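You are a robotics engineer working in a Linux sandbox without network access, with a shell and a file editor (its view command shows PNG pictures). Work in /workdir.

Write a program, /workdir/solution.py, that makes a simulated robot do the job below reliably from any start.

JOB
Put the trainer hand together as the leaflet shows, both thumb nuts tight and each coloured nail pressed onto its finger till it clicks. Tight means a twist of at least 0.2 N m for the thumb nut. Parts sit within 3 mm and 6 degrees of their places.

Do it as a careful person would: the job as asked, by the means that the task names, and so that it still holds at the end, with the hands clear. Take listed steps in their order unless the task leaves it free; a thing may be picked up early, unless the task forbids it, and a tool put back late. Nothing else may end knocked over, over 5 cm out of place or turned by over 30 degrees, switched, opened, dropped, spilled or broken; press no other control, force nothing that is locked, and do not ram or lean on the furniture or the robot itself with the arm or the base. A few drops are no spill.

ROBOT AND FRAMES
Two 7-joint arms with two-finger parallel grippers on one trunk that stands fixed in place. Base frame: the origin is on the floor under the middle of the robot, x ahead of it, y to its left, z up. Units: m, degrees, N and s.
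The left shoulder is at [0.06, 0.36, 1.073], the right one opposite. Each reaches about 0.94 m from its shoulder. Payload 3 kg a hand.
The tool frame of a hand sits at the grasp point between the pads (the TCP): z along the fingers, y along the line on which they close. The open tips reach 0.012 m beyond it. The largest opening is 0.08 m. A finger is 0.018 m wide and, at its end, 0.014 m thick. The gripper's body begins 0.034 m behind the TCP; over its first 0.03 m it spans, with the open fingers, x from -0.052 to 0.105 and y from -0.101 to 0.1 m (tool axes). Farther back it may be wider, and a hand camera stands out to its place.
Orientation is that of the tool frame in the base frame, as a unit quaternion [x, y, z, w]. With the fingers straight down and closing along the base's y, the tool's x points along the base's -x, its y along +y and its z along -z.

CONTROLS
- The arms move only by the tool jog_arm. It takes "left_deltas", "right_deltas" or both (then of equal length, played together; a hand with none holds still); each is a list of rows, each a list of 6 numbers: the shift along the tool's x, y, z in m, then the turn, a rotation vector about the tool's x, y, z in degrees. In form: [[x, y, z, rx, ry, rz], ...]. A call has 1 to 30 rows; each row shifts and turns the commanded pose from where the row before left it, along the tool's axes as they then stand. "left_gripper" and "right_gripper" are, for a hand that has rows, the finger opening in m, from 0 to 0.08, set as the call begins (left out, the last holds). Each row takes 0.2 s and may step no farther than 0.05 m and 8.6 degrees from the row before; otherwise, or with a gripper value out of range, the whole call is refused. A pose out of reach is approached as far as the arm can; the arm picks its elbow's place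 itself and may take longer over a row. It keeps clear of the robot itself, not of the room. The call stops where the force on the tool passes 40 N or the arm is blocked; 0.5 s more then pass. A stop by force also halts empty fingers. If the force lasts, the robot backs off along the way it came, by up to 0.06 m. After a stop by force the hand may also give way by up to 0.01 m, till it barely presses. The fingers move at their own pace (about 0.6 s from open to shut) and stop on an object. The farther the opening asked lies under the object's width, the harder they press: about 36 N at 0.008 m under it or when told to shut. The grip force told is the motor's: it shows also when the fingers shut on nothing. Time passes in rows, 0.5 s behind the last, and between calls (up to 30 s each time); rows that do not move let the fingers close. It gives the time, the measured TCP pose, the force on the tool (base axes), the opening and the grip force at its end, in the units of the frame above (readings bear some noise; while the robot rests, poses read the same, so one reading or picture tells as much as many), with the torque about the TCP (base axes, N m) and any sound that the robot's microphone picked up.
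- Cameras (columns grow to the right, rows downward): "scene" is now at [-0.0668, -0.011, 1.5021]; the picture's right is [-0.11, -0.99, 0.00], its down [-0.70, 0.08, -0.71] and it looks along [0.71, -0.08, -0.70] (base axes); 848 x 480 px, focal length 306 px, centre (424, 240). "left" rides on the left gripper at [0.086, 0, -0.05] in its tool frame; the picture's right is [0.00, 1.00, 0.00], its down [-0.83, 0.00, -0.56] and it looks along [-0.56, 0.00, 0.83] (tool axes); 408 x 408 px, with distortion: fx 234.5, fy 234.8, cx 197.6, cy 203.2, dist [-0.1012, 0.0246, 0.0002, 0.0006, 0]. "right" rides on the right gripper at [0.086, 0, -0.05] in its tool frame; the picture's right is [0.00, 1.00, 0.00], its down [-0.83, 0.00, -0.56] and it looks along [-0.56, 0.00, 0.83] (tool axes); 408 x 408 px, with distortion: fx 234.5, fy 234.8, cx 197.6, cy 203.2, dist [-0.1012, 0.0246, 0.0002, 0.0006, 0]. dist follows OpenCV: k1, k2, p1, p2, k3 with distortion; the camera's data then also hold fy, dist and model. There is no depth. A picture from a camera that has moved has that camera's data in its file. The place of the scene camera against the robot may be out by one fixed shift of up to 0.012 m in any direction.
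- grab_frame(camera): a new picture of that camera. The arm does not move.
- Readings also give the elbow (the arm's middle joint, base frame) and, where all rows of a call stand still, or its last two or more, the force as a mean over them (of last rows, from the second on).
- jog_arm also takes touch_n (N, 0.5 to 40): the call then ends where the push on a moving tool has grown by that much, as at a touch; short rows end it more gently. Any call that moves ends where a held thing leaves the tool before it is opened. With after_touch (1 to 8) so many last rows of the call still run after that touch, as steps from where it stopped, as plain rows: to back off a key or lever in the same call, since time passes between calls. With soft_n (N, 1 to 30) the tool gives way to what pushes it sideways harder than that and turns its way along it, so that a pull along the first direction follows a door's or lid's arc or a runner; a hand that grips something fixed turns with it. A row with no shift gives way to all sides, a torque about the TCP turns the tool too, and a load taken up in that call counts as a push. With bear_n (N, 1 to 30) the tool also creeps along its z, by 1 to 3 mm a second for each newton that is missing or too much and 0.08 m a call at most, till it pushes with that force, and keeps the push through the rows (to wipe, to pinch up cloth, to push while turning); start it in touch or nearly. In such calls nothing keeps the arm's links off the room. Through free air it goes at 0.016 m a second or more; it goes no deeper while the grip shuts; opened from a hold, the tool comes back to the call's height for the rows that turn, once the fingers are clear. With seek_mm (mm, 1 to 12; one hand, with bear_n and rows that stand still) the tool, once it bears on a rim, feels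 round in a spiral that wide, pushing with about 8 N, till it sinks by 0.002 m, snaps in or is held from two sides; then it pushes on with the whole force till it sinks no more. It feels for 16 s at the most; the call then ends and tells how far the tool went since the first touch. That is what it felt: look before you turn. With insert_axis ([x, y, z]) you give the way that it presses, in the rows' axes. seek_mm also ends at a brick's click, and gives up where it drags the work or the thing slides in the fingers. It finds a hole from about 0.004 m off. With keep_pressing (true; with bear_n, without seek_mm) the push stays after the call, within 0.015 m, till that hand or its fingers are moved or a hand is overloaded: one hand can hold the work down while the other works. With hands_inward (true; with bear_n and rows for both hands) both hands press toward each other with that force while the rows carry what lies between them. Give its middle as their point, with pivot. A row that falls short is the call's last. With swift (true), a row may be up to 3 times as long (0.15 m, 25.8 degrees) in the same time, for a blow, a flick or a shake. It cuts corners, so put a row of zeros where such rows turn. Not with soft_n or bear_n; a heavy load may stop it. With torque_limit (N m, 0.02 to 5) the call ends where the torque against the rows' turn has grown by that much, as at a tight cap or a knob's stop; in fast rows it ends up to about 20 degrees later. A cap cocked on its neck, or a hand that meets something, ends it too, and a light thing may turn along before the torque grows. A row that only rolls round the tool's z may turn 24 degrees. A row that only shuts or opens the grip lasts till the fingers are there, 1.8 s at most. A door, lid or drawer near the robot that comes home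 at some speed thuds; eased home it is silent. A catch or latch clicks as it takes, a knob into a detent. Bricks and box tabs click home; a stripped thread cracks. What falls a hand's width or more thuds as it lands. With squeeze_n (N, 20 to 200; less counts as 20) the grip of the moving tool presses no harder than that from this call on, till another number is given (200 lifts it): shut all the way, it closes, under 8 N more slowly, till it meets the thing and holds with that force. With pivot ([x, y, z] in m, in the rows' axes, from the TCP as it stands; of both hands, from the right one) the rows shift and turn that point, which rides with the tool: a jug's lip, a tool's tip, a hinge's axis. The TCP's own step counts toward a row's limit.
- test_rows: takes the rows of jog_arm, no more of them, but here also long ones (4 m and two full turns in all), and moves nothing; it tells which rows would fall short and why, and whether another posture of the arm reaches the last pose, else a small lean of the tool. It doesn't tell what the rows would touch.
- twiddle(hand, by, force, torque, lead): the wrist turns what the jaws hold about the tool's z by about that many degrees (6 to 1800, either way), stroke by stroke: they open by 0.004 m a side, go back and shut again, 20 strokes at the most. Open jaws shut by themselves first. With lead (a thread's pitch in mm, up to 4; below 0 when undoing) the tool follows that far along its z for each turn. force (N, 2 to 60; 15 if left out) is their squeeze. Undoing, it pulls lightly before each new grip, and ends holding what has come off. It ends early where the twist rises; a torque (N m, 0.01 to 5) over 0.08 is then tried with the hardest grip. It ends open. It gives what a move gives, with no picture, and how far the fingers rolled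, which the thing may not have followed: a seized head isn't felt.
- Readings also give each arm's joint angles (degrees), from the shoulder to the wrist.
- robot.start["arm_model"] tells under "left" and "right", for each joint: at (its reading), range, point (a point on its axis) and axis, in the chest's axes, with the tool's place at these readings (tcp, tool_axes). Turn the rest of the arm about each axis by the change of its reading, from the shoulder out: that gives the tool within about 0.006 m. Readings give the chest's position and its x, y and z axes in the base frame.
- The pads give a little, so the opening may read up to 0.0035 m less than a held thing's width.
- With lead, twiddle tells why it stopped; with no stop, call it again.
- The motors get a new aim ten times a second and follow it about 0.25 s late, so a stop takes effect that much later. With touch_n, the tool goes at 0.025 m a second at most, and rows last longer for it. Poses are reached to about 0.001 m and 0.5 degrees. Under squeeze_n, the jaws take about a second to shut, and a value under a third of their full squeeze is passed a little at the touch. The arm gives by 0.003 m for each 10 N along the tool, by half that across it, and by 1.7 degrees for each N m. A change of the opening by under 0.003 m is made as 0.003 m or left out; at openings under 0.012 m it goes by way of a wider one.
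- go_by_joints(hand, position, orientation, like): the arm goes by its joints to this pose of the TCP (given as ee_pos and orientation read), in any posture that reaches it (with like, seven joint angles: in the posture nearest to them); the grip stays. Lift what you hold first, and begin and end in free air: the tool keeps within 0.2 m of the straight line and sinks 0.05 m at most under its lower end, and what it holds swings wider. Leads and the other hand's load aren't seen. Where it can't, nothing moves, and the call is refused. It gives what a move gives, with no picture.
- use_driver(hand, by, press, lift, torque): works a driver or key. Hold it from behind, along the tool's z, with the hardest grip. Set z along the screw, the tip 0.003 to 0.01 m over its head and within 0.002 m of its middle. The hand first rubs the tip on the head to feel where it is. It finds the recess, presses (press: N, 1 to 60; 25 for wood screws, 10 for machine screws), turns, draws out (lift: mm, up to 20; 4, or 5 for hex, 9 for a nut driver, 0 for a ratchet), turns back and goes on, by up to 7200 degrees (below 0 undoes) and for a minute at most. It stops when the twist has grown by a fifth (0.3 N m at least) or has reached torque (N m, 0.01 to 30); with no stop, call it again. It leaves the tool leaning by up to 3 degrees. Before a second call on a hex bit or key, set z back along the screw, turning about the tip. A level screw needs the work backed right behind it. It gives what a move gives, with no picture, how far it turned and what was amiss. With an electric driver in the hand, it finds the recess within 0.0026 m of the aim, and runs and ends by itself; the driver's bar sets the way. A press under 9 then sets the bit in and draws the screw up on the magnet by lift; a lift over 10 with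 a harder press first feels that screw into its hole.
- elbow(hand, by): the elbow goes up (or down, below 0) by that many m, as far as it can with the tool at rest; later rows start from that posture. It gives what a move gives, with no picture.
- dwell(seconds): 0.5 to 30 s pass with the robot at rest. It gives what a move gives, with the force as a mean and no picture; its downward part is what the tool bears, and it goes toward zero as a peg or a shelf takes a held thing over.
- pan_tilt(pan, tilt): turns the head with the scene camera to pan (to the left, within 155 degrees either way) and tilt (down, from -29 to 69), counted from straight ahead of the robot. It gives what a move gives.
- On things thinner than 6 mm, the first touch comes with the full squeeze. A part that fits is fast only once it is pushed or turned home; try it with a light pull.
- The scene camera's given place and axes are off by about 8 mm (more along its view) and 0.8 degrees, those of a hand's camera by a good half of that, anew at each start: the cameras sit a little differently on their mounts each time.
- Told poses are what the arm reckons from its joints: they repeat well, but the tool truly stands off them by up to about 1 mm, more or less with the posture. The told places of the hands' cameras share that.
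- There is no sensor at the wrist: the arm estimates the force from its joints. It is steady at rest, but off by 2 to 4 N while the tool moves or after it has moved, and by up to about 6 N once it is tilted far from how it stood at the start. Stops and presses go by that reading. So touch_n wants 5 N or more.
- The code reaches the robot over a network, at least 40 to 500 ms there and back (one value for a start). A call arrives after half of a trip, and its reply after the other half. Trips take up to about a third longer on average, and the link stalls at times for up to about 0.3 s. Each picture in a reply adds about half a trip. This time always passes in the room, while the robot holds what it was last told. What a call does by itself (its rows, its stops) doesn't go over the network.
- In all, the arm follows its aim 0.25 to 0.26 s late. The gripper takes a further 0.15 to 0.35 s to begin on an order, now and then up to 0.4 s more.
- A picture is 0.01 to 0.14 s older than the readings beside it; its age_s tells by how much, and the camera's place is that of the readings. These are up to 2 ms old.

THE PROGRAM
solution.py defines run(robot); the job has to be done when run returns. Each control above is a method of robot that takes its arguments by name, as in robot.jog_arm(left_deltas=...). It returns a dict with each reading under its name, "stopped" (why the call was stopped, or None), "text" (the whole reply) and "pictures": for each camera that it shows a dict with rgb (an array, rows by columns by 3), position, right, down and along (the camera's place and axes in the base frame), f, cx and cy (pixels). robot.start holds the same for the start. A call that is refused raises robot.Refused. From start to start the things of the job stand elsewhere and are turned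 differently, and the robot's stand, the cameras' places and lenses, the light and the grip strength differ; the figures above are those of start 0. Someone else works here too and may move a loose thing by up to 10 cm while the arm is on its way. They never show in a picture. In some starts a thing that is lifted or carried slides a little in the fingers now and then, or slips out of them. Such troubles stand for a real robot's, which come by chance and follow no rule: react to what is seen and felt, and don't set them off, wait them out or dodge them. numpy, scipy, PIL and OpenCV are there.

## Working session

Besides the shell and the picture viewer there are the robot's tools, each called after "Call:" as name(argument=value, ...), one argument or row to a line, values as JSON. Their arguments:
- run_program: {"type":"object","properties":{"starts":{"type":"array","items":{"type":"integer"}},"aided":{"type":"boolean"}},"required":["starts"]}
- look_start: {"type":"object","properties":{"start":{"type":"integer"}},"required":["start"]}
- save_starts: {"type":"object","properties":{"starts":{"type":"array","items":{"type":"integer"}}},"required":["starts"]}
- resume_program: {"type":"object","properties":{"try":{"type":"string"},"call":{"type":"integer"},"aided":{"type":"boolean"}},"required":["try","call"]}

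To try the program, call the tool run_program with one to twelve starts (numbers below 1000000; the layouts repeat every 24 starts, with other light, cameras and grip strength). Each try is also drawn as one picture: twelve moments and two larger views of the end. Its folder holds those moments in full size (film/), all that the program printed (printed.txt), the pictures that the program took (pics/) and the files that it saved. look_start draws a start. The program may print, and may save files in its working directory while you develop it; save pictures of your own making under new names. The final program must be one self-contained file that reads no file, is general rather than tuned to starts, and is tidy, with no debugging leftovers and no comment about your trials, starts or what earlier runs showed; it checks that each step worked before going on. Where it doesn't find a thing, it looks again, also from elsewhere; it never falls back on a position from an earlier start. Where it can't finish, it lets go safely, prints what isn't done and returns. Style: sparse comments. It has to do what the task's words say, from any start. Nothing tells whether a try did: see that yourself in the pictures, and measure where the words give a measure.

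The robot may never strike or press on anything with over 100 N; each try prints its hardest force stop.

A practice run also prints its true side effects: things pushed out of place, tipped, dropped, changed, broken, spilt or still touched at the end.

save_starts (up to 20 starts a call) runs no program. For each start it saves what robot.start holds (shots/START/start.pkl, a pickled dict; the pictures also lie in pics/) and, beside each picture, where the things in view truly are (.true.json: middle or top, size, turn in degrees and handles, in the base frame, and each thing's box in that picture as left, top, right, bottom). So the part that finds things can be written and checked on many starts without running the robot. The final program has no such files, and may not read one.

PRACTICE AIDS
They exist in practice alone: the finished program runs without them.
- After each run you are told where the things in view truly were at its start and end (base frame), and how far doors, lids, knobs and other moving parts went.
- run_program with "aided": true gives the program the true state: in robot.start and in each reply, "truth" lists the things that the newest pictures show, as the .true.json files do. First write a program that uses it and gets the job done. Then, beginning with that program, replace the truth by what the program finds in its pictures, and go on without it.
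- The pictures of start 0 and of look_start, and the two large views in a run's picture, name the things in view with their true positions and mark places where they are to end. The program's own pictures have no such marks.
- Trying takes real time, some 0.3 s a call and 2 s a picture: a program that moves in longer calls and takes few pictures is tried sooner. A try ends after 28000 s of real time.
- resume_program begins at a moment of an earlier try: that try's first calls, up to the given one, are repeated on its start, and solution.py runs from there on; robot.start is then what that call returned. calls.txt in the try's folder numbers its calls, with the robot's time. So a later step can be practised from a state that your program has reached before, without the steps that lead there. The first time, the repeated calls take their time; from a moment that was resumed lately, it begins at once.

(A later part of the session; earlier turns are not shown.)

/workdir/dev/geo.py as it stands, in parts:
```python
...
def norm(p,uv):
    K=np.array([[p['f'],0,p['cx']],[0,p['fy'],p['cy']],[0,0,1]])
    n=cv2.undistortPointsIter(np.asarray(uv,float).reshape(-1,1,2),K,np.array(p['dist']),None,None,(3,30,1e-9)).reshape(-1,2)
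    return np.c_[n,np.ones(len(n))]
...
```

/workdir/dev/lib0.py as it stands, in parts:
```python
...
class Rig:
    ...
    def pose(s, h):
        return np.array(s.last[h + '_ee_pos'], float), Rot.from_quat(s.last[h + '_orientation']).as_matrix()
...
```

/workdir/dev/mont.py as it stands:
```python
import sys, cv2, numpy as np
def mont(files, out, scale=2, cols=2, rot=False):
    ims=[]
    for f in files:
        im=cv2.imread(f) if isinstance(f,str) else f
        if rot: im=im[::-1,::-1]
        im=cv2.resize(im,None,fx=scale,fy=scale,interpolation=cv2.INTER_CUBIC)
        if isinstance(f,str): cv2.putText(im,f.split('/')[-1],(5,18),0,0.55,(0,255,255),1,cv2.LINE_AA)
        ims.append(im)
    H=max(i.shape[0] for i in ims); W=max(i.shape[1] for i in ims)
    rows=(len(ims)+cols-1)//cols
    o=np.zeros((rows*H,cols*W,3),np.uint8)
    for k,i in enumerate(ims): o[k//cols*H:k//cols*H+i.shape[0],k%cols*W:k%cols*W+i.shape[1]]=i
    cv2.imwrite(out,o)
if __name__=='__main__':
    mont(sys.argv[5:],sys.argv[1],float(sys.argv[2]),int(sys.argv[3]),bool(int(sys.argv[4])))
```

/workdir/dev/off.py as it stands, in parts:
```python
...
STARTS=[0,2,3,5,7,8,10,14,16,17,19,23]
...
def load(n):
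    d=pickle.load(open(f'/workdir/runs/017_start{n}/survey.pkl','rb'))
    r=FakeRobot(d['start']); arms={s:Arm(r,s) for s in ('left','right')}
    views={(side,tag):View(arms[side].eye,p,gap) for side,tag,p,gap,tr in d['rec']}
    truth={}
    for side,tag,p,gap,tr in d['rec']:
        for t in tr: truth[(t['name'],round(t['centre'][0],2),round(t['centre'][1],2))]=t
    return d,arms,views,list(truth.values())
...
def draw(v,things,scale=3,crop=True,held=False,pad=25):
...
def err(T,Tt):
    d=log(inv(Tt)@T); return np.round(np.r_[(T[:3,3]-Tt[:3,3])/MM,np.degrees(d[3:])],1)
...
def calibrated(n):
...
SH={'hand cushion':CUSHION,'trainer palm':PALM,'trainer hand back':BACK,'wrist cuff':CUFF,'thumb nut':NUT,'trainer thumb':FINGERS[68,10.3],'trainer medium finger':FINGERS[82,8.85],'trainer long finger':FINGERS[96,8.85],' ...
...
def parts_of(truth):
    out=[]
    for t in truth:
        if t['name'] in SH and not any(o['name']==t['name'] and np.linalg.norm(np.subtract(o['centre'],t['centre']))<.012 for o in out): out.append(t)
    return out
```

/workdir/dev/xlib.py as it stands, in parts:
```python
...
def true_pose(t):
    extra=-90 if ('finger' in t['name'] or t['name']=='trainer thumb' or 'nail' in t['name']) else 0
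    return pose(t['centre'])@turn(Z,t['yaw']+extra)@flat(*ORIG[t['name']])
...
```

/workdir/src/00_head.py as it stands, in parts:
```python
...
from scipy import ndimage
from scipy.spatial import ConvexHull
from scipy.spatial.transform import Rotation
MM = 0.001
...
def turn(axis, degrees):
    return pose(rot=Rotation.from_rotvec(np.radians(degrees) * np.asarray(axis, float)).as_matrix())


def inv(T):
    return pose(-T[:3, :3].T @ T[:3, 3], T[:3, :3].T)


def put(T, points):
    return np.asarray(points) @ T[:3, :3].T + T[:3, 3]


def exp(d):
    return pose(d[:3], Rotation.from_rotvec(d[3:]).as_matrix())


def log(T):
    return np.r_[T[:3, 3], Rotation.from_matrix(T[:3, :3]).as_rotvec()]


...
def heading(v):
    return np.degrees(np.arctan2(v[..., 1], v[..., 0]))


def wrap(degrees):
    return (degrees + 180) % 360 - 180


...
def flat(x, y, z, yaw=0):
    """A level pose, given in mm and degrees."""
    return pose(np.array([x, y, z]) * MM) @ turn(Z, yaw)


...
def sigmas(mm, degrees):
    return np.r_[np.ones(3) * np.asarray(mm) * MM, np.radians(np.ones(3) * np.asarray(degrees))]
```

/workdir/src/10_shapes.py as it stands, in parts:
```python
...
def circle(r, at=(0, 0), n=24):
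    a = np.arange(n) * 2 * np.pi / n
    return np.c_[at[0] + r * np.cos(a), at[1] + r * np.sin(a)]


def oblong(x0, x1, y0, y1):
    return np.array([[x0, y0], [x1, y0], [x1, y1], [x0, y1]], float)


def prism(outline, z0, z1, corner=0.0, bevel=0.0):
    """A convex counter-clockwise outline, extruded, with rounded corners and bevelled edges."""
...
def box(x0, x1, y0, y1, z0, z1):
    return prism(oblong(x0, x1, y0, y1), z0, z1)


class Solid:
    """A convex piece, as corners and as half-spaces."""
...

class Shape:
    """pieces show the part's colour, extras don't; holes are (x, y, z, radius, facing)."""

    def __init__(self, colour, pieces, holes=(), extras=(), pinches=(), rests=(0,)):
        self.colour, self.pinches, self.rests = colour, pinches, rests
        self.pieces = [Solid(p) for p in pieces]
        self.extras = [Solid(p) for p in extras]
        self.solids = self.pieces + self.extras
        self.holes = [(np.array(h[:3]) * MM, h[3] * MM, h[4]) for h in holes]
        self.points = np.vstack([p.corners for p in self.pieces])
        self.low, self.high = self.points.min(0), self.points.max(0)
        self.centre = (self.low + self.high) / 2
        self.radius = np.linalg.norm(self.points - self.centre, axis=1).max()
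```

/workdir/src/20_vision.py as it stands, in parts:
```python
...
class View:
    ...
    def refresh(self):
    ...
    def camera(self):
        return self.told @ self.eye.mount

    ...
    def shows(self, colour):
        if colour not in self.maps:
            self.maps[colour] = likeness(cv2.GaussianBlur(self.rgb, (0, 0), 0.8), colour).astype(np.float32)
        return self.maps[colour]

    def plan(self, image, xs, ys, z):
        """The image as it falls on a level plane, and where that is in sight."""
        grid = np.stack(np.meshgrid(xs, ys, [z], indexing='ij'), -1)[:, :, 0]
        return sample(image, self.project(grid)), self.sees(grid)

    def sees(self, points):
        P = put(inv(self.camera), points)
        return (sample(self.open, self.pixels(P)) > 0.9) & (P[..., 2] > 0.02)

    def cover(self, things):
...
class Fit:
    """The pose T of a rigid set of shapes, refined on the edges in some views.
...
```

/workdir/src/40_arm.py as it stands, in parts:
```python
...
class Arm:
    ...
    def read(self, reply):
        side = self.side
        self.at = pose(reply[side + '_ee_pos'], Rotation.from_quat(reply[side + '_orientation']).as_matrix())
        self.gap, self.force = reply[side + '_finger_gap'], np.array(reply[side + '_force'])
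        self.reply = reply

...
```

View /workdir/tmp/a.png

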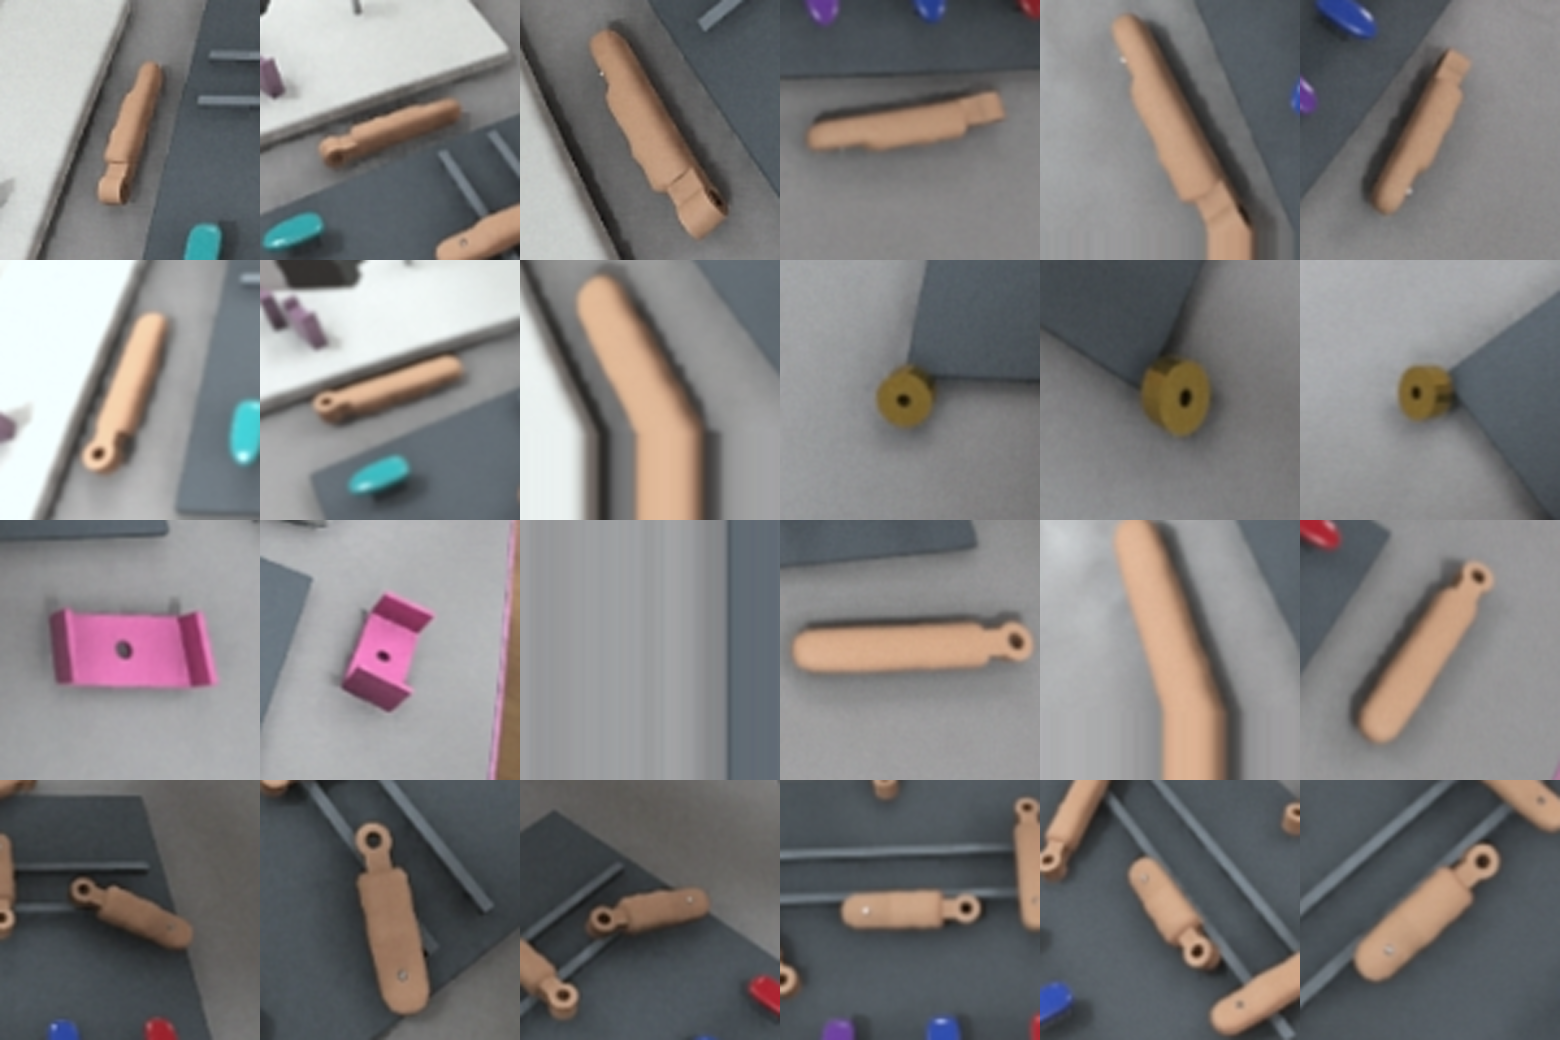

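```bash
cd /workdir; python3 - <<'EOF'
s=open('src/10_shapes.py').read()
a=s.index('class Shape:')
s=s[:a]+'''class Shape:
    """pieces show the part's colour, extras don't.

    holes are (x, y, z, radius, facing), with a negative radius for the rim of a coloured face. pinches are
    (x, y, z, closing direction, width, cost). rests are the turns about x in which the part can lie.
    """

    def __init__(self, colour, pieces, holes=(), extras=(), pinches=(), rests=(0, 180), spins=(0,)):
        self.colour, self.pinches, self.rests, self.spins = colour, pinches, rests, spins
        self.pieces = [Solid(p) for p in pieces]
        self.extras = [Solid(p) for p in extras]
        self.solids = self.pieces + self.extras
        self.holes = [(np.array(h[:3]) * MM, h[3] * MM, h[4]) for h in holes]
        self.points = np.vstack([p.corners for p in self.pieces])
        self.corners = np.vstack([p.corners for p in self.solids])
        self.centre = (self.points.min(0) + self.points.max(0)) / 2
        self.radius = np.linalg.norm(self.corners - self.centre, axis=1).max()
'''
open('src/10_shapes.py','w').write(s)
EOF
cat > src/12_parts.py <<'EOF'


# ---------------------------------------------------------------- the kit
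# Frames: base and plates at the front stud with y toward the wrist, fingers at the eye and nails at the socket
# with x toward the tip; z = 0 is the underside.

STUD_GAP = 56
STUD_TOPS = (69, 74)
CUSHION_Z, PALM_Z, FINGER_Z, BACK_Z, BACK_TOP = 14, 23.7, 33.8, 45, 55.5
PEG_FROM_TIP, BED_Z = 14.2, 10.4

# The leaflet: pin, heading, length, half width and nail of each finger.
DIGITS = {'thumb': ((-45.6, 3.6), -151, 68, 10.3, 'purple'),
          'little finger': ((33, -32), -69, 66, 8.85, 'blue'),
          'middle finger': ((-11, -32), -97, 96, 8.85, 'teal'),
          'index finger': ((-33, -32), -111, 82, 8.85, 'red'),
          'ring finger': ((11, -32), -83, 82, 8.85, 'yellow')}
ANY_SIDE = (0, 90, 180, -90)


def rod(x, y, radius, z0, z1):
    return prism(circle(radius, (x, y), 12), z0, z1)


def base_shape():
    cradles = []
    for pin, angle, length, half, _ in DIGITS.values():
        T, w = pose((*pin, 0)) @ turn(Z, angle) @ pose((length - 18, 0, 0)), half + 3.45
        walls = [(-w, w, 33.2), (-w, 2.35 - w, 40), (w - 2.35, w, 40)]
        cradles += [put(T, box(-4.6, 4.6, y0, y1, CUSHION_Z, top)) for y0, y1, top in walls]
    studs = [rod(0, y, 2.9, CUSHION_Z, top) for y, top in zip((0, STUD_GAP), STUD_TOPS)]
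    return Shape('cradle', cradles, extras=[box(-112, 88, -142, 78, 0, CUSHION_Z)] + studs, rests=(0,))


def board_shape(half, rails, stands=()):
    extras = [box(8 - half, half - 8, y - 2.5, y + 2.5, 8, 15) for y in rails]
    extras += [box(x - 4, x + 4, -88, -70, 8, 20) for x in stands]
    return Shape('board', [box(-half, half, -115, 115, 0, 8)], extras=extras, rests=(0,))


def plate(height, bevel):
    return [prism(oblong(-26.1, 26.1, 10, 74), 0, height, 7.8, bevel),
            prism([(-26.1, 38), (-54.3, 5), (-38, -39.7), (39.8, -39.7), (43, -2.2), (26.1, 38)], 0, height, 7.8, bevel)]


def stud_holes(height):
    return [(0, y, z, 3.45, facing) for y in (0, STUD_GAP) for z, facing in ((height, 1), (0, -1))]


def wrist_pinches(z):
    return [(0, y, z, X, 52.2, cost) for y, cost in ((52, 0), (57, 0), (62, 0.6))]


def palm_shape():
    block = [prism(oblong(-25.3, 25.3, 10, 73), 8, 21.2, 3, 1.5),
             prism([(-25.3, 36), (-31.4, 10), (-31.4, -19), (39.1, -19), (39.1, -5), (25.3, 36)], 8, 21.2, 3, 1.5)]
    pins = [rod(*d[0], 2.5, 10, 19.5) for d in DIGITS.values()]
    return Shape('skin', plate(10.2, 2.4) + block, stud_holes(21.2), pins, wrist_pinches(7.5))


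def finger_shape(length, half):
    bed = np.vstack([prism(oblong(20, length - 3.5, -half, half), 0, BED_Z, 4.5, 4.4),
                     prism(oblong(20, length, 3.6 - half, half - 3.6), 1.65, BED_Z, 2.6, 2.5)])
    pieces = [prism(circle(7.5), 0, 10.5), box(0, 16, -5.1, 5.1, 0, 10.5), bed,
              prism(oblong(11.9, length - 22.3, -half, half), 0, 13.7, 4.5, 4.4)]
    peg, middle = length - PEG_FROM_TIP, length / 2 - 2
    holes = [(0, 0, 10.5, 3.2, 1), (0, 0, 0, 3.2, -1), (peg, 0, 11.6, 2.1, 1)]
    pinches = [(x, 0, 7.5, Y, 2 * half, abs(x - middle) / 12) for x in middle + np.arange(-21, 29, 7) if 17 < x < length - 14]
    pinches += [(x, 0, 6.85, Z, 13.7, abs(x - middle) / 12) for x in middle + np.arange(-21, 22, 7) if 17 < x < length - 26]
    return Shape('skin', pieces, holes, [rod(peg, 0, 1.75, BED_Z, 12.8)], pinches, ANY_SIDE)


def cuff_shape():
    pieces = [box(-29.8, 29.8, -14, 14, 16.35, 20.75), box(-29.8, -27.3, -14, 14, 0, 20.75), box(27.3, 29.8, -14, 14, 0, 20.75)]
    pinches = [(0, 0, 12, X, 59.6, 0), (0, 0, 18.55, Y, 28, 3)]
    return Shape('pink', pieces, [(0, 0, 20.75, 3.6, 1), (0, 0, 16.35, 3.6, -1)], (), pinches, ANY_SIDE, (0, 180))


def nut_shape():
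    pinches = [(0, 0, 9, turn(Z, angle)[:3, 0], 25.2, 0) for angle in range(0, 180, 15)] + [(0, 0, 7, Z, 14, 1)]
    holes = [(0, 0, 14, 3.2, 1), (0, 0, 14, -12.7, 1), (0, 0, 0, 3.2, -1)]
    return Shape('brass', [prism(circle(12.85, n=32), 3.8, 14)], holes, [rod(0, 0, 7, 0, 3.8)], pinches, (0, 90, 180), range(0, 360, 30))


def nail_shape(colour):
    side = np.c_[[-10.5, -9.5, -7, -3, 6, 11, 15, 18.7, 19.9], [2.7, 5.1, 6.9, 7.5, 7.6, 7.1, 6.0, 3.3, 1.0]]
    rim, middle = np.vstack([side * (1, -1), side[::-1]]), np.array([3.5, 0])
    layers = [np.c_[middle + (rim - middle) * k, np.full(len(rim), z)] for k, z in ((1, 0), (1, 2), (0.87, 3), (0.35, 5))]
    return Shape(colour, [np.vstack(layers)], [(0, 0, 0, 2.1, -1)], (), [(2, 0, 1.3, Y, 15.2, 0)])


BASE = base_shape()
BOARDS = [board_shape(137, (15, 81)), board_shape(133, (14, 45), range(-100, 101, 50))]
CUSHION = Shape('plum', [prism(oblong(-28, 28, -36.3, 73.7), 0, 9.2, 5.7, 3.4)], stud_holes(9.2),
                pinches=[(0, y, 4.6, X, 56, abs(y - 24) / 20) for y in (-20, 0, 20, 24, 28, 32, 36, 56)])
PALM = palm_shape()
BACK = Shape('skin', plate(10.05, 3.9), stud_holes(10.05), pinches=wrist_pinches(5))
CUFF = cuff_shape()
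NUT = nut_shape()
FINGERS = {(length, half): finger_shape(length, half) for _, _, length, half, _ in DIGITS.values()}
NAILS = {d[4]: nail_shape(d[4]) for d in DIGITS.values()}
EOF
cat > src/30_search.py <<'EOF'


# ---------------------------------------------------------------- finding things

CELL = 2 * MM
XS, YS = np.arange(0.46, 0.98, CELL), np.arange(-0.68, 0.68, CELL)
ALONE = np.eye(4)


def white_of(view, table):
    """The colour cast, taken from the commonest colour on the table top."""
    image, seen = view.plan(view.raw.astype(np.float32), np.arange(0.6, 0.9, 0.004), np.arange(-0.3, 0.3, 0.004), table)
    q = np.log(image[seen] + 5)
    q -= q[:, 1:2]
    mode = np.median(q, 0)
    for radius in (0.15, 0.08, 0.05, 0.04):
        mode = np.median(q[np.linalg.norm(q - mode, axis=1) < radius], 0)
    return np.exp(mode).astype(np.float32)


def front_edge(views, table):
    """The table's near edge as a line x = a * y + b: where the grey top gives way to the floor."""
    points = []
    for view in views:
        image, seen = view.plan(view.rgb, XS, YS, table)
        q = np.log(cv2.blur(image, (5, 1)) + 5)
        beyond = seen & (np.hypot(q[..., 0] - q[..., 1], q[..., 2] - q[..., 1]) > 0.22)
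        top = ndimage.minimum_filter1d(seen & ~beyond, 9, 0, origin=-4)
        rows, columns = np.nonzero(beyond[:-1] & top[1:] & (XS[:-1, None] < 0.66))
        points.append(np.c_[XS[rows + 1], YS[columns]])
    x, y = np.vstack(points).T
    lines = [(a, b) for a in np.arange(-0.16, 0.161, 0.01) for b in np.arange(0.47, 0.66, 0.002)]
    a, b = max(lines, key=lambda line: (np.abs(line[0] * y + line[1] - x) < 0.003).sum())
    near = np.abs(a * y + b - x) < 0.005
    return np.polyfit(y[near], x[near], 1) if near.sum() > 60 else None


def signs(view, colour, known):
    """1 where the view shows the colour, -1 where it doesn't, 0 where known things of that colour are."""
    taken = view.cover([(shape.pieces, T) for shape, T in known if shape.colour == colour])
    return (2 * view.shows(colour) - 1) * (1 - cv2.dilate(taken, np.ones((3, 3), np.uint8))) * view.open


def stamp(things, size):
    image = np.zeros((2 * size + 1, 2 * size + 1), np.uint8)
    for shape, T in things:
        for solid in shape.pieces:
            ring = np.round((put(T, solid.corners)[:, 1::-1] / CELL + size) * 8).astype(np.int32)
            cv2.fillConvexPoly(image, cv2.convexHull(ring), 1, shift=3)
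    return image


def hunt(members, views, heights, known, count, where, yaws=range(0, 360, 10), margin=4):
    """The likeliest level poses for a set of shapes, matched on plan views at some heights of its origin."""
    middle = members[0][0].centre * (1, 1, 0)
    size = int(max(np.abs(put(T, s.points) - middle).max() for s, T in members) * 1.42 / CELL) + margin + 1
    scores = np.zeros((len(heights), len(yaws), len(XS), len(YS)), np.float32)
    colours = {shape.colour for shape, _ in members}
    for colour in colours:
        alike = [(shape, T) for shape, T in members if shape.colour == colour]
        level = np.mean([put(T, shape.centre)[2] for shape, T in alike])
        maps, kernels = [signs(view, colour, known) for view in views], []
        for yaw in yaws:
            inside = stamp([(shape, turn(Z, yaw) @ pose(-middle) @ T) for shape, T in alike], size)
            ring = cv2.dilate(inside, np.ones((2 * margin + 1,) * 2, np.uint8)) - cv2.dilate(inside, np.ones((3, 3), np.uint8))
            kernels.append((inside / inside.sum() - 0.6 * ring / ring.sum()).astype(np.float32))
        for k, z in enumerate(heights):
            plans = [view.plan(image, XS, YS, z + level) for view, image in zip(views, maps)]
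            shown = sum((1 + image) * seen for image, seen in plans) / np.maximum(2 * sum(seen for _, seen in plans), 2)
            for j, kernel in enumerate(kernels):
                scores[k, j] += cv2.filter2D(shown.astype(np.float32), -1, kernel) / len(colours)
    scores *= where
    found = []
    for _ in range(count):
        k, j, row, column = np.unravel_index(scores.argmax(), scores.shape)
        if scores[k, j, row, column] < 0.08:
            break
        found.append(pose((XS[row], YS[column], heights[k])) @ turn(Z, yaws[j]) @ pose(-middle))
        similar = np.abs(wrap(2.0 * (np.array(yaws) - yaws[j]))) < 70
        scores[:, similar, max(row - 9, 0):row + 10, max(column - 9, 0):column + 10] = 0
    return found


def level_sigmas(T, mm, degrees, tilt):
    return sigmas(mm, tilt + (degrees - tilt) * np.abs(T[2, :3]))


def examine(shape, centre, yaw, views, others, reaches):
    """The best fit of a part near a place, over the ways in which it can lie."""
    maps = [signs(view, shape.colour, others) for view in views]
    fits = []
    for rest, flip in itertools.product(shape.rests, (0, 90, 180, 270) if shape is NUT else (0, 180)):
        if flip and len(shape.spins) > 1 and rest % 180 == 0:
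            continue
        T = pose(centre) @ turn(Z, yaw + flip) @ turn(X, rest) @ pose(-shape.centre)
        fit = Fit([(shape, ALONE)], T, views, level_sigmas(T, 10, 20, 12), reaches, others)
        fit.area = 0
        for view, image in zip(views, maps):
            pixel = put(inv(view.camera) @ fit.T, shape.centre)[2] / view.focal[0] / MM
            fit.area += (image * view.cover([(shape.pieces, fit.T)])).sum() * pixel ** 2 / len(views)
        fit.merit = fit.score + 0.3 * np.log(max(fit.area, 1) / 100) + (0.02 if rest == 0 else 0)
        fit.rest, fit.flip = rest, flip
        fits.append(fit)
    return sorted(fits, key=lambda fit: -fit.merit)
EOF
cat > dev/t6.py <<'EOF'
exec(open('/workdir/dev/off.py').read())
for n in STARTS:
    d,arms,views,truth=load(n)
    B=true_pose([t for t in truth if t['name']=='trainer hand base'][0])
    for side in ('left','right'):
        arms[side].eye.white=white_of(views[side,'A'],.74)
    for v in views.values(): v.refresh()
    out=[]
    for side in ('left','right'):
        t0=time.time()
        vs=[views[side,'A']]
        c=hunt([(BASE,ALONE)],vs,[.74],[],3,1.,margin=6)
        fs=[Fit([(BASE,ALONE)],T,vs,sigmas((20,20,8),(1,1,10)),(14,10,7,5,3,2)) for T in c]
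        f=max(fs,key=lambda f:f.score)
        print(n,side,err(c[0],B),err(f.T,B),[round(f.score,2) for f in fs],'%.1f'%(time.time()-t0),front_edge([views[side,k] for k in 'ABCD'],.74))
EOF
python3 dev/t6.py
```

```text
0 left [-3.2  4.5  0.   0.   0.   1. ] [  2.5   0.6 -11.3   0.    0.4   0.2] [np.float64(0.78), np.float64(0.22), np.float64(0.25)] 0.5 [0.00675465 0.60663638]
0 right [-3.2 -3.5  0.   0.   0.   1. ] [-2.9 -3.8  0.9  0.2 -0.2 -0.4] [np.float64(0.75), np.float64(0.21), np.float64(0.2)] 0.5 [0.00822939 0.60446389]
2 left [-1.6  3.2  0.   0.   0.   2. ] [-2.9  2.5 -0.7 -0.3  0.1  0.7] [np.float64(0.88), np.float64(0.2), np.float64(0.23)] 0.4 [-0.00029247  0.55265368]
2 right [-1.6  3.2  0.   0.   0.   2. ] [-4.1  0.5  4.8 -0.4  0.3 -0.2] [np.float64(0.86), np.float64(0.23), np.float64(0.19)] 0.4 [0.00653548 0.55099475]
3 left [10.7 -0.4  0.   0.   0.  -1. ] [11.7 -0.3 -0.1  0.3 -0.3  0.9] [np.float64(0.64), np.float64(0.2), np.float64(0.18)] 0.5 [-0.00003705  0.56451378]
3 right [ 2.7 -4.4  0.   0.   0.  -1. ] [-0.4 -2.7 10.7 -0.  -0.1  0.4] [np.float64(0.78), np.float64(0.21), np.float64(0.21)] 0.4 [-0.00366761  0.55254669]
5 left [0.2 1.3 0.  0.  0.  1. ] [-1.7  2.   4.1 -0.1 -0.2  0.1] [np.float64(0.81), np.float64(0.19), np.float64(0.22)] 0.4 [-0.00268969  0.55320004]
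5 right [4.2 3.3 0.  0.  0.  1. ] [ 5.4  3.7 -3.9  0.1  0.   0.1] [np.float64(0.84), np.float64(0.21), np.float64(0.19)] 0.4 [-0.01158179  0.55783546]
7 left [ 8.2  0.5  0.   0.   0.  -1. ] [5.7 2.1 9.  0.3 0.  0.4] [np.float64(0.69), np.float64(0.16), np.float64(0.19)] 0.4 [-0.00437512  0.55852219]
7 right [-5.8 -7.5  0.   0.   0.  -1. ] [-5.6 -6.1  0.5 -0.6  0.   0.3] [np.float64(0.85), np.float64(0.21), np.float64(0.16)] 0.4 [0.00227888 0.55759717]
8 left [ 4.5 -4.6  0.   0.   0.  -0. ] [ 2.6 -3.2  4.  -0.  -0.   0.4] [np.float64(0.71), np.float64(0.21), np.float64(0.22)] 0.4 [0.00195788 0.55625041]
8 right [ 4.5  1.4  0.   0.   0.  -0. ] [ 5.4  1.8 -3.1 -0.2  0.2 -0.5] [np.float64(0.79), np.float64(0.22), np.float64(0.21)] 0.4 [-0.00398583  0.56006983]
10 left [ 0.7 -2.4  0.   0.   0.  -1. ] [ 1.2 -0.9  0.7  0.2 -0.2  0.1] [np.float64(0.84), np.float64(0.23), np.float64(0.21)] 0.4 [0.00508345 0.55560998]
10 right [ 8.7  3.6  0.   0.   0.  -1. ] [ 3.4  2.2 12.5  0.2  0.1 -0.4] [np.float64(0.74), np.float64(0.2), np.float64(0.17)] 0.4 [0.00257425 0.54873038]
14 left [11.6  0.8  0.   0.   0.   3. ] [11.3 -0.3  2.7 -0.  -0.4  1. ] [np.float64(0.82), np.float64(0.22), np.float64(0.23)] 0.4 [0.00143287 0.56224056]
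14 right [9.6 2.8 0.  0.  0.  3. ] [11.   1.7 -4.6  0.3  0.5  0.5] [np.float64(0.7), np.float64(0.18), np.float64(0.2)] 0.4 [-0.01290721  0.56042141]
16 left [ 3.1 -0.2  0.   0.   0.   5. ] [ 4.5 -4.1 -2.9 -0.2 -0.3  0.8] [np.float64(0.74), np.float64(0.2), np.float64(0.2)] 0.5 [-0.00547282  0.55734039]
16 right [ 3.1 -0.2  0.   0.   0.   5. ] [ 1.3 -3.5  2.1 -0.1  0.3  0.7] [np.float64(0.76), np.float64(0.2), np.float64(0.15)] 0.5 [-0.00184745  0.55690916]
17 left [ 4.3 -4.6  0.   0.   0.  -1. ] [ 4.6 -6.2  0.1 -0.1  0.  -0.4] [np.float64(0.72), np.float64(0.27), np.float64(0.31)] 0.5 [0.0078367  0.55971148]
17 right [-3.7 -0.6  0.   0.   0.  -1. ] [-2.1 -0.1 -0.1  0.3 -0.7  0.2] [np.float64(0.83), np.float64(0.23), np.float64(0.25)] 0.4 [-0.00679771  0.55462416]
19 left [ 6.3 -5.9  0.   0.   0.   4. ] [ 1.4 -1.2  7.6 -0.3  0.1  0.2] [np.float64(0.8), np.float64(0.3), np.float64(0.19)] 0.4 [-0.00734408  0.55509089]
19 right [-5.7  0.1  0.   0.   0.   4. ] [-6.2  0.6  3.2  0.3 -0.5  0.4] [np.float64(0.81), np.float64(0.23), np.float64(0.16)] 0.4 [-0.00721046  0.5505444 ]
23 left [-3.7 -0.2  0.   0.   0.   5. ] [ 0.3  0.2 -9.4 -0.2 -0.2  0.5] [np.float64(0.83), np.float64(0.19), np.float64(0.23)] 0.4 [0.00558684 0.55729158]
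23 right [-1.7 -6.2  0.   0.   0.   5. ] [-3.4 -3.  -1.8 -0.  -0.5  0.3] [np.float64(0.83), np.float64(0.21), np.float64(0.23)] 0.4 [0.00555565 0.55351339]
```

```bash
cd /workdir; python3 - <<'EOF'
s=open('src/30_search.py').read()
s=s.replace("""        fit.rest, fit.flip = rest, flip
        fits.append(fit)
    return sorted(fits, key=lambda fit: -fit.merit)
""","""        fit.rest, fit.flip = rest, flip
        fits.append(fit)
    fits.sort(key=lambda fit: -fit.merit)
    fits[0].rivals = fits[1:]
    return fits[0]


def nearest_views(views, point, count=3):
    views = [view for view in views if view.sees(point[None])[0]]
    return sorted(views, key=lambda view: np.linalg.norm(view.camera[:3, 3] - point))[:count]
""")
open('src/30_search.py','w').write(s)
EOF
cat > src/32_scene.py <<'EOF'


class Part:
    """seat is where it belongs, in the frame of the base; T is where it was last seen."""

    def __init__(self, name, shape, seat):
        self.name, self.shape, self.seat = name, shape, seat
        self.T, self.mounted, self.done = None, False, False

    @property
    def centre(self):
        return put(self.T, self.shape.centre)

    @property
    def family(self):
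        return self.shape.colour, self.shape in FINGERS.values()


def kit():
    """The parts in the leaflet's order."""
    fingers = [Part(name, FINGERS[length, half], flat(*pin, FINGER_Z, angle))
               for name, (pin, angle, length, half, _) in DIGITS.items()]
    nails = [Part(colour + ' nail', NAILS[colour], finger.seat @ flat(length - PEG_FROM_TIP, 0, BED_Z + 0.6))
             for finger, (_, _, length, _, colour) in zip(fingers, DIGITS.values())]
    return [Part('cushion', CUSHION, flat(0, 0, CUSHION_Z)), Part('palm', PALM, flat(0, 0, PALM_Z)), *fingers,
            Part('back', BACK, flat(0, 0, BACK_Z)), Part('cuff', CUFF, flat(0, STUD_GAP, BACK_TOP - 16.35)),
            Part('front nut', NUT, flat(0, 0, BACK_TOP)), Part('rear nut', NUT, flat(0, STUD_GAP, BACK_TOP + 4.4)), *nails]


class Scene:
    """What is known of the table and the things on it."""

    def __init__(self):
        self.table, self.edge = 0.74, None
        self.base, self.boards, self.parts = None, [], kit()

    def assembly(self):
        return [(BASE, ALONE)] + [(part.shape, part.seat) for part in self.parts if part.mounted]

    def loose(self, *without):
        return [(part.shape, part.T) for part in self.parts if part.T is not None and not part.mounted and part not in without]

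    def things(self, *without):
        return [(shape, self.base @ seat) for shape, seat in self.assembly()] + self.boards + self.loose(*without)

    def top(self):
        return XS[:, None] > (np.polyval(self.edge, YS) - 0.01 if self.edge is not None else 0.55 + 0 * YS)

    def find_base(self, views, slack=1.0):
        members = self.assembly()
        fits = [Fit(members, T, views, sigmas((20, 20, 8 * slack), (slack, slack, 10)), (14, 10, 7, 5, 3, 2))
                for T in hunt(members, views, [self.table], [], 4, self.top(), margin=6)]
        best = max(fits, key=lambda fit: fit.score, default=None)
        if best is None or best.score < 0.42:
            return False
        self.base = best.T
        return True

    def find_boards(self, views):
        self.boards = []
        for shape, side in zip(BOARDS, (1, -1)):
            where = self.top() & (side * (YS - self.base[1, 3]) > 0.15)
            for T in hunt([(shape, ALONE)], views, [self.table], [], 1, where, range(-120, -55, 4), 8):
                near = nearest_views(views, T[:3, 3], 4)
                fit = Fit([(shape, ALONE)], T, near, sigmas((20, 20, 0.1), (0.01, 0.01, 10)), (14, 9, 5, 3, 2), self.things())
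                self.boards.append((shape, fit.T))
                self.board_score = fit.score

    def weigh(self, part, T, centre, views, *without):
        near = nearest_views(views, centre)
        if near:
            fit = examine(part.shape, centre, heading(T[:3, 0]), near, self.things(*without), (9, 6, 4, 2.5, 1.8))
            if fit.score > 0.3 and fit.area > 60 and self.table - 0.004 < put(fit.T, part.shape.centre)[2] < self.table + 0.1:
                return fit
        return None

    def find_parts(self, views, wanted):
        """Looks for these parts all over the table, large ones first."""
        for part in wanted:
            part.T = None
        for part in sorted(wanted, key=lambda part: -part.shape.radius):
            sites = hunt([(part.shape, ALONE)], views, self.table + np.array([0.002, 0.018, 0.042]), self.things(), 3, self.top())
            fits = [self.weigh(part, T, put(T, part.shape.centre), views) for T in sites]
            best = max(filter(None, fits), key=lambda fit: fit.merit, default=None)
            if best:
                part.T, part.fit = best.T, best
        for family in {part.family for part in wanted}:
            self.tell_apart([part for part in wanted if part.family == family], views)

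    def tell_apart(self, parts, views):
        found = [part for part in parts if part.T is not None]
        if len({part.shape for part in parts}) < 2 or not found:
            return
        fits = [[self.weigh(part, site.T, site.centre, views, site) for site in found] for part in parts]
        for part in parts:
            part.T = None
        self.table_ = np.array([[fit.merit if fit else 0 for fit in row] for row in fits])
        for i, j in zip(*linear_sum_assignment([[-fit.merit if fit else 0 for fit in row] for row in fits])):
            if fits[i][j]:
                parts[i].T, parts[i].fit = fits[i][j].T, fits[i][j]
        if len(parts) > 2: self.tab = self.table_
        else: self.tab2 = self.table_
EOF
sed -i 's/^from scipy.spatial import ConvexHull/from scipy.optimize import linear_sum_assignment\nfrom scipy.spatial import ConvexHull/' src/00_head.py
cat >> dev/off.py <<'EOF'
def match(part,truth):
    ts=[t for t in parts_of(truth) if SH[t['name']] is part.shape]
    if not ts or part.T is None: return None
    return min(ts,key=lambda t:np.linalg.norm(np.array(t['centre'])-part.centre))
def surveyed(n,tags='ABCD'):
    d,arms,views,truth,fits,B=calibrated(n)
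    sc=Scene(); sc.base=fits['left'].T; vs=[v for (s,k),v in views.items() if k in tags]
    sc.edge=front_edge(vs,.74); sc.find_parts(vs,sc.parts); sc.find_boards(vs)
    return d,arms,views,truth,sc
EOF
cat > dev/t7.py <<'EOF'
exec(open('/workdir/dev/off.py').read())
for n in [int(a) for a in sys.argv[1:]] or STARTS:
    t0=time.time(); d,arms,views,truth,sc=surveyed(n); print('==',n,'%.1fs'%(time.time()-t0),sc.board_score)
    for p in sc.parts:
        t=match(p,truth)
        if p.T is None: print('  MISSING',p.name); continue
        if t is None: continue
        Tt=true_pose(t); e=(p.centre-put(Tt,p.shape.centre))/MM; tilt=np.degrees(np.arccos(p.T[2,2])); dy=wrap(heading(p.T[:3,0])-heading(Tt[:3,0]))
        if len(p.shape.spins)>1: dy=wrap(2*dy)/2*(p.shape is CUFF)
        f=p.fit; gap=f.merit-f.rivals[0].merit
        if np.linalg.norm(e)>3 or abs(tilt-t['tilt'])>6 or abs(dy)>4 or gap<.03: print('  %-14s'%p.name,e.round(1),'tilt %.0f/%d yaw %.0f score %.2f area %.0f rest %d gap %.2f to %d/%d'%(tilt,t['tilt'],dy,f.score,f.area,f.rest,gap,f.rivals[0].rest,f.rivals[0].flip-f.flip))
    ims=[draw(views[s,'B'],sc.things(),scale=2,crop=False) for s in ('left','right')]
    mont(ims,f'/workdir/tmp/sv{n}.png',1,2,True)
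print(sc.tab.round(2)); print(sc.tab2.round(2))
EOF
python3 dev/t7.py
```

```text
== 0 41.2s 0.578667104208249
  cushion        [-1.5  0.3  0.3] tilt 2/0 yaw -0 score 0.59 area 3770 rest 0 gap 0.01 to 0/-180
  thumb          [ 0.1 -0.4  0.8] tilt 174/0 yaw -1 score 0.69 area 1240 rest 180 gap 0.14 to 0/0
  little finger  [ 0.7 -0.5  0.9] tilt 173/0 yaw -1 score 0.70 area 1035 rest 180 gap 0.12 to 180/180
  middle finger  [ 0.7 -0.5 -0.1] tilt 175/0 yaw -1 score 0.78 area 1514 rest 180 gap 0.08 to 180/180
  index finger   [-0.5 -0.4 -0.2] tilt 127/0 yaw -0 score 0.75 area 1380 rest -90 gap 0.03 to 180/0
  ring finger    [-106.7 -231.8   -8. ] tilt 75/0 yaw 0 score 0.46 area 1418 rest -90 gap 0.01 to 0/180
  front nut      [-0.5  0.   0.2] tilt 132/0 yaw -0 score 0.59 area 458 rest 90 gap 0.02 to 90/-90
  rear nut       [-0.2  0.1  1.9] tilt 169/0 yaw 0 score 0.54 area 543 rest 180 gap 0.11 to 90/0
== 2 39.8s 0.6447897874851859
  cushion        [-0.6  0.4  0.4] tilt 0/0 yaw -180 score 0.66 area 4350 rest 0 gap 0.00 to 0/180
  thumb          [-0.3 -0.3  0.3] tilt 175/0 yaw -0 score 0.70 area 1202 rest 180 gap 0.14 to 0/0
  little finger  [ 1.  -0.4  0.4] tilt 175/0 yaw -0 score 0.70 area 1015 rest 180 gap 0.08 to 180/180
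  middle finger  [ 0.1 -0.4 -0.5] tilt 177/0 yaw -0 score 0.77 area 1494 rest 180 gap 0.07 to 180/180
  index finger   [-0.7  0.1 -2.7] tilt 177/0 yaw -0 score 0.74 area 1382 rest 180 gap 0.06 to 0/0
  ring finger    [ 0.5 -0.4  0.2] tilt 92/90 yaw -89 score 0.85 area 1266 rest -90 gap 0.14 to 90/180
  front nut      [-0.1  0.1  0.5] tilt 135/0 yaw -0 score 0.58 area 490 rest 90 gap 0.03 to 180/-90
  rear nut       [ 0.7 -0.4  0.1] tilt 170/0 yaw 0 score 0.57 area 469 rest 180 gap 0.04 to 90/270
== 3 39.3s 0.6408470551577616
  cushion        [0.1 0.1 0.7] tilt 1/0 yaw 180 score 0.64 area 4783 rest 0 gap 0.00 to 0/180
  thumb          [1.8 0.6 0.3] tilt 170/0 yaw 1 score 0.70 area 1210 rest 180 gap 0.14 to 0/0
  little finger  [2.6 0.5 0.3] tilt 172/0 yaw 1 score 0.69 area 1054 rest 180 gap 0.09 to 180/180
  middle finger  [ 1.7  0.6 -0.9] tilt 177/0 yaw 0 score 0.74 area 1533 rest 180 gap 0.06 to 0/0
  index finger   [ 1.4 -0.1 -1.1] tilt 89/90 yaw -89 score 0.89 area 1129 rest -90 gap 0.07 to 90/180
  ring finger    [ 1.4  0.7 -1.6] tilt 122/0 yaw -0 score 0.78 area 1398 rest 90 gap 0.09 to 180/0
  front nut      [ 0.9 -0.9 -1.5] tilt 137/0 yaw -0 score 0.53 area 500 rest 90 gap 0.02 to 90/-90
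  rear nut       [ 0.4 -0.2  2.8] tilt 165/0 yaw -0 score 0.53 area 415 rest 180 gap 0.09 to 90/0
  red nail       [ 2.5 -0.3  0.3] tilt 5/0 yaw -6 score 0.95 area 289 rest 0 gap 0.14 to 0/180
== 5 39.0s 0.5994622787345728
  cushion        [-0.3  0.1 -0.2] tilt 1/0 yaw -180 score 0.65 area 4468 rest 0 gap 0.00 to 0/180
  thumb          [-0.2 -0.7 -1.6] tilt 168/18 yaw 3 score 0.72 area 1280 rest 180 gap 0.02 to -90/0
  little finger  [-0.2 -0.1 -2. ] tilt 166/0 yaw 1 score 0.69 area 1005 rest 180 gap 0.09 to 180/180
  middle finger  [ 0.5  0.  -1.9] tilt 173/0 yaw -1 score 0.77 area 1430 rest 180 gap 0.06 to 180/180
  index finger   [ 0.7 -0.3 -2.4] tilt 120/0 yaw -1 score 0.79 area 1205 rest 90 gap 0.07 to -90/180
  ring finger    [-0.2 -0.1  0.1] tilt 169/0 yaw 0 score 0.73 area 1314 rest 180 gap 0.11 to 180/180
  front nut      [-0.1 -0.   1. ] tilt 140/0 yaw -0 score 0.63 area 489 rest 90 gap 0.09 to 180/-90
  rear nut       [0.4 0.1 1.1] tilt 165/0 yaw 0 score 0.57 area 512 rest 180 gap 0.03 to 90/90
== 7 41.0s 0.5314554851207743
  cushion        [-2.1  0.6  1.2] tilt 1/0 yaw 180 score 0.61 area 4409 rest 0 gap 0.00 to 0/180
  thumb          [-0.5 -0.1  1.4] tilt 170/0 yaw 1 score 0.65 area 1205 rest 180 gap 0.04 to -90/0
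  little finger  [-0.4 -0.2  1.4] tilt 172/0 yaw 0 score 0.64 area 1028 rest 180 gap 0.00 to 0/0
  middle finger  [-0.7 -0.4  0.6] tilt 173/0 yaw 1 score 0.74 area 1509 rest 180 gap 0.06 to 0/0
  index finger   [-0.1  0.2  0.6] tilt 172/0 yaw 1 score 0.68 area 1302 rest 180 gap 0.04 to 180/180
  ring finger    [-1.8  0.4  0.4] tilt 125/0 yaw -1 score 0.69 area 1206 rest 90 gap 0.02 to -90/180
  front nut      [ 0.1 -0.4  1.8] tilt 162/0 yaw 0 score 0.57 area 462 rest 180 gap 0.16 to 0/0
  rear nut       [-0.2 -0.2  2.3] tilt 157/0 yaw 0 score 0.59 area 429 rest 180 gap 0.06 to 90/90
== 8 39.5s 0.60146976846001
  cushion        [-0.9 -0.7  1.4] tilt 2/0 yaw -0 score 0.59 area 4343 rest 0 gap 0.00 to 0/-180
  thumb          [ 1.1 -0.8 -0.2] tilt 126/0 yaw -0 score 0.75 area 1113 rest 90 gap 0.06 to 180/0
  little finger  [ 2.  -0.1 -0. ] tilt 172/0 yaw 0 score 0.67 area 993 rest 180 gap 0.08 to 180/180
  middle finger  [ 1.7 -0.3 -0.7] tilt 168/0 yaw -0 score 0.74 area 1456 rest 180 gap 0.05 to 180/180
  index finger   [ 0.6 -0.6 -0.8] tilt 78/17 yaw 0 score 0.66 area 1181 rest 90 gap 0.02 to 180/180
  ring finger    [1.2 0.1 0.3] tilt 172/0 yaw -0 score 0.70 area 1315 rest 180 gap 0.04 to 0/0
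  front nut      [ 0.5 -0.2  0.8] tilt 159/0 yaw 0 score 0.58 area 415 rest 180 gap 0.09 to 90/270
  rear nut       [ 0.7 -0.4  2.4] tilt 164/0 yaw 0 score 0.58 area 495 rest 180 gap 0.18 to 90/90
  teal nail      [ 0.9 -0.1  1. ] tilt 7/0 yaw -1 score 0.97 area 397 rest 0 gap 0.15 to 0/180
== 10 38.1s 0.510346046959639
  cushion        [0.2 0.2 0.5] tilt 1/0 yaw 0 score 0.66 area 4731 rest 0 gap 0.00 to 0/-180
  thumb          [0.3 0.5 0. ] tilt 173/0 yaw 0 score 0.69 area 1225 rest 180 gap 0.13 to 0/0
  middle finger  [0.2 0.6 0.1] tilt 109/16 yaw -2 score 0.80 area 1627 rest 90 gap 0.03 to 180/0
  index finger   [ 0.4  0.5 -1. ] tilt 170/0 yaw 0 score 0.72 area 1328 rest 180 gap 0.08 to 180/180
  ring finger    [ 0.1 -0.1 -1.4] tilt 173/0 yaw -0 score 0.67 area 1191 rest 180 gap 0.04 to 180/180
  front nut      [ 1.5 -0.2 -0.5] tilt 138/0 yaw -0 score 0.58 area 486 rest 90 gap 0.03 to 180/-90
  rear nut       [0.1 0.3 1.2] tilt 174/0 yaw 0 score 0.47 area 485 rest 180 gap 0.01 to 90/0
== 14 39.1s 0.31265937761948204
  cushion        [-0.5 -0.7  0.4] tilt 1/0 yaw 180 score 0.61 area 4582 rest 0 gap 0.00 to 0/180
  thumb          [-1.2 -0.2 -0.8] tilt 174/0 yaw -1 score 0.74 area 1215 rest 180 gap 0.08 to -90/0
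  little finger  [-1.7 -0.4 -1.7] tilt 170/7 yaw -179 score 0.57 area 1027 rest 180 gap 0.01 to 180/180
  middle finger  [ 0.2  0.4 -0.4] tilt 175/0 yaw 0 score 0.72 area 1637 rest 180 gap 0.05 to 180/180
  index finger   [-0.8  0.7 -1.2] tilt 121/0 yaw -0 score 0.74 area 1323 rest -90 gap 0.03 to 90/180
  ring finger    [ 1.2  0.  -0.4] tilt 174/0 yaw -0 score 0.69 area 1306 rest 180 gap 0.07 to 180/180
  front nut      [-0.5  0.7 -3.1] tilt 127/46 yaw 0 score 0.49 area 365 rest 90 gap 0.01 to 180/0
  rear nut       [0.3 0.2 1.5] tilt 163/0 yaw 0 score 0.59 area 429 rest 180 gap 0.11 to 90/270
  red nail       [ 2.1 -5.  -5.3] tilt 23/0 yaw -151 score 0.86 area 219 rest 0 gap 0.00 to 0/180
== 16 39.3s 0.5697253818277082
  cushion        [-0.6  0.6 -0.3] tilt 1/0 yaw -180 score 0.64 area 4542 rest 0 gap 0.00 to 0/180
  thumb          [ 0.5 -0.4 -0.5] tilt 174/0 yaw -0 score 0.70 area 1150 rest 180 gap 0.14 to 0/0
  little finger  [ 0.4  0.9 -1.3] tilt 134/8 yaw 1 score 0.72 area 1077 rest -90 gap 0.04 to 0/0
  middle finger  [ 0.3  0.  -0.9] tilt 177/0 yaw -0 score 0.75 area 1446 rest 180 gap 0.08 to 180/180
  index finger   [0.7 0.4 0.3] tilt 178/179 yaw 180 score 0.80 area 1287 rest 180 gap 0.02 to -90/0
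  ring finger    [ 0.7 -0.1 -1.3] tilt 169/0 yaw 0 score 0.73 area 1310 rest 180 gap 0.09 to 180/180
  front nut      [-2.4  0.8 -2.3] tilt 166/37 yaw 0 score 0.57 area 427 rest 180 gap 0.08 to 90/0
  rear nut       [ 0.1  0.2 -1.4] tilt 133/0 yaw -0 score 0.56 area 486 rest 90 gap 0.01 to 90/-270
== 17 39.2s 0.5655356649531833
  cushion        [ 0.6 -0.1  0.6] tilt 1/0 yaw -179 score 0.66 area 4610 rest 0 gap 0.00 to 0/180
  thumb          [ 0.  -0.7  0.4] tilt 165/32 yaw -0 score 0.75 area 1202 rest 180 gap 0.07 to 90/0
  little finger  [ 0.4 -0.  -2.1] tilt 176/0 yaw -0 score 0.72 area 1097 rest 180 gap 0.09 to 0/0
  middle finger  [ 0.8 -0.2  1.2] tilt 178/7 yaw 0 score 0.76 area 1548 rest 180 gap 0.10 to 180/180
  index finger   [-11.2 895.4   1.6] tilt 85/7 yaw -22 score 0.39 area 1136 rest -90 gap 0.00 to 0/0
  ring finger    [ 1.2 -0.8 -0.7] tilt 174/0 yaw -1 score 0.73 area 1292 rest 180 gap 0.09 to 180/180
  front nut      [-0.4 -0.9  1. ] tilt 164/14 yaw 0 score 0.53 area 485 rest 180 gap 0.02 to 90/90
  rear nut       [-0.1 -1.3  2. ] tilt 164/0 yaw -0 score 0.58 area 492 rest 180 gap 0.06 to 90/0
== 19 37.5s 0.5335787449060521
  cushion        [-0.3  0.9  1.2] tilt 1/0 yaw -180 score 0.63 area 4402 rest 0 gap 0.00 to 0/180
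  thumb          [ 2.2 -0.4 -0.8] tilt 171/0 yaw 1 score 0.69 area 1217 rest 180 gap 0.15 to 0/0
  little finger  [-172.3 -302.4   37.7] tilt 69/7 yaw 148 score 0.41 area 1132 rest 90 gap 0.03 to -90/-180
  middle finger  [ 1.6 -1.4  2.1] tilt 170/180 yaw -179 score 0.79 area 1428 rest 180 gap 0.05 to 0/0
  index finger   [ 0.9  1.4 -3.3] tilt 126/0 yaw -0 score 0.75 area 1370 rest 90 gap 0.05 to 180/0
  ring finger    [ 2.2 -0.3 -1.9] tilt 115/8 yaw 1 score 0.67 area 1260 rest 90 gap 0.04 to 180/180
  cuff           [233.5 -16.    1.5] tilt 95/180 yaw -86 score 0.89 area 1409 rest -90 gap 0.00 to 90/-180
  front nut      [0.2 0.2 1.3] tilt 166/0 yaw -0 score 0.57 area 463 rest 180 gap 0.01 to 90/180
  rear nut       [1.2 0.3 0.6] tilt 164/0 yaw -0 score 0.54 area 441 rest 180 gap 0.08 to 90/90
== 23 40.3s 0.5407271039378183
  cushion        [-0.7 -0.2  1.6] tilt 1/0 yaw 0 score 0.65 area 4502 rest 0 gap 0.00 to 0/-180
  thumb          [-0.2 -1.6  1.8] tilt 174/0 yaw -0 score 0.68 area 1284 rest 180 gap 0.13 to 0/0
  little finger  [-0.3 -1.2  1.4] tilt 166/0 yaw -1 score 0.69 area 1084 rest 180 gap 0.01 to -90/0
  middle finger  [ 0.2 -1.6  0.9] tilt 172/0 yaw 0 score 0.75 area 1590 rest 180 gap 0.03 to 0/0
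  index finger   [ 0.1 -1.3  1.3] tilt 128/6 yaw 1 score 0.75 area 1358 rest -90 gap 0.03 to 180/0
  ring finger    [ 0.3 -1.3  1.8] tilt 173/0 yaw 0 score 0.70 area 1194 rest 180 gap 0.05 to 180/180
  front nut      [ 0.4 -1.   1. ] tilt 166/0 yaw -0 score 0.59 area 477 rest 180 gap 0.03 to 90/180
  rear nut       [ 0.5 -0.   0.8] tilt 165/0 yaw 0 score 0.51 area 386 rest 180 gap 0.02 to 90/0
  purple nail    [-0.5 -2.3  2.1] tilt 3/0 yaw 0 score 0.92 area 293 rest 0 gap 0.15 to 0/-180
  red nail       [ 0.9 -1.4  2.2] tilt 5/0 yaw -6 score 0.97 area 342 rest 0 gap 0.13 to 0/-180
[[1.44 1.29 1.21 1.22 1.27]
 [1.25 1.4  1.26 1.27 1.2 ]
 [1.02 1.01 1.58 1.33 1.28]
 [1.08 1.2  1.42 1.54 1.45]
 [1.08 1.2  1.42 1.54 1.45]]
[[1.94 1.89]
 [1.89 1.98]]
```

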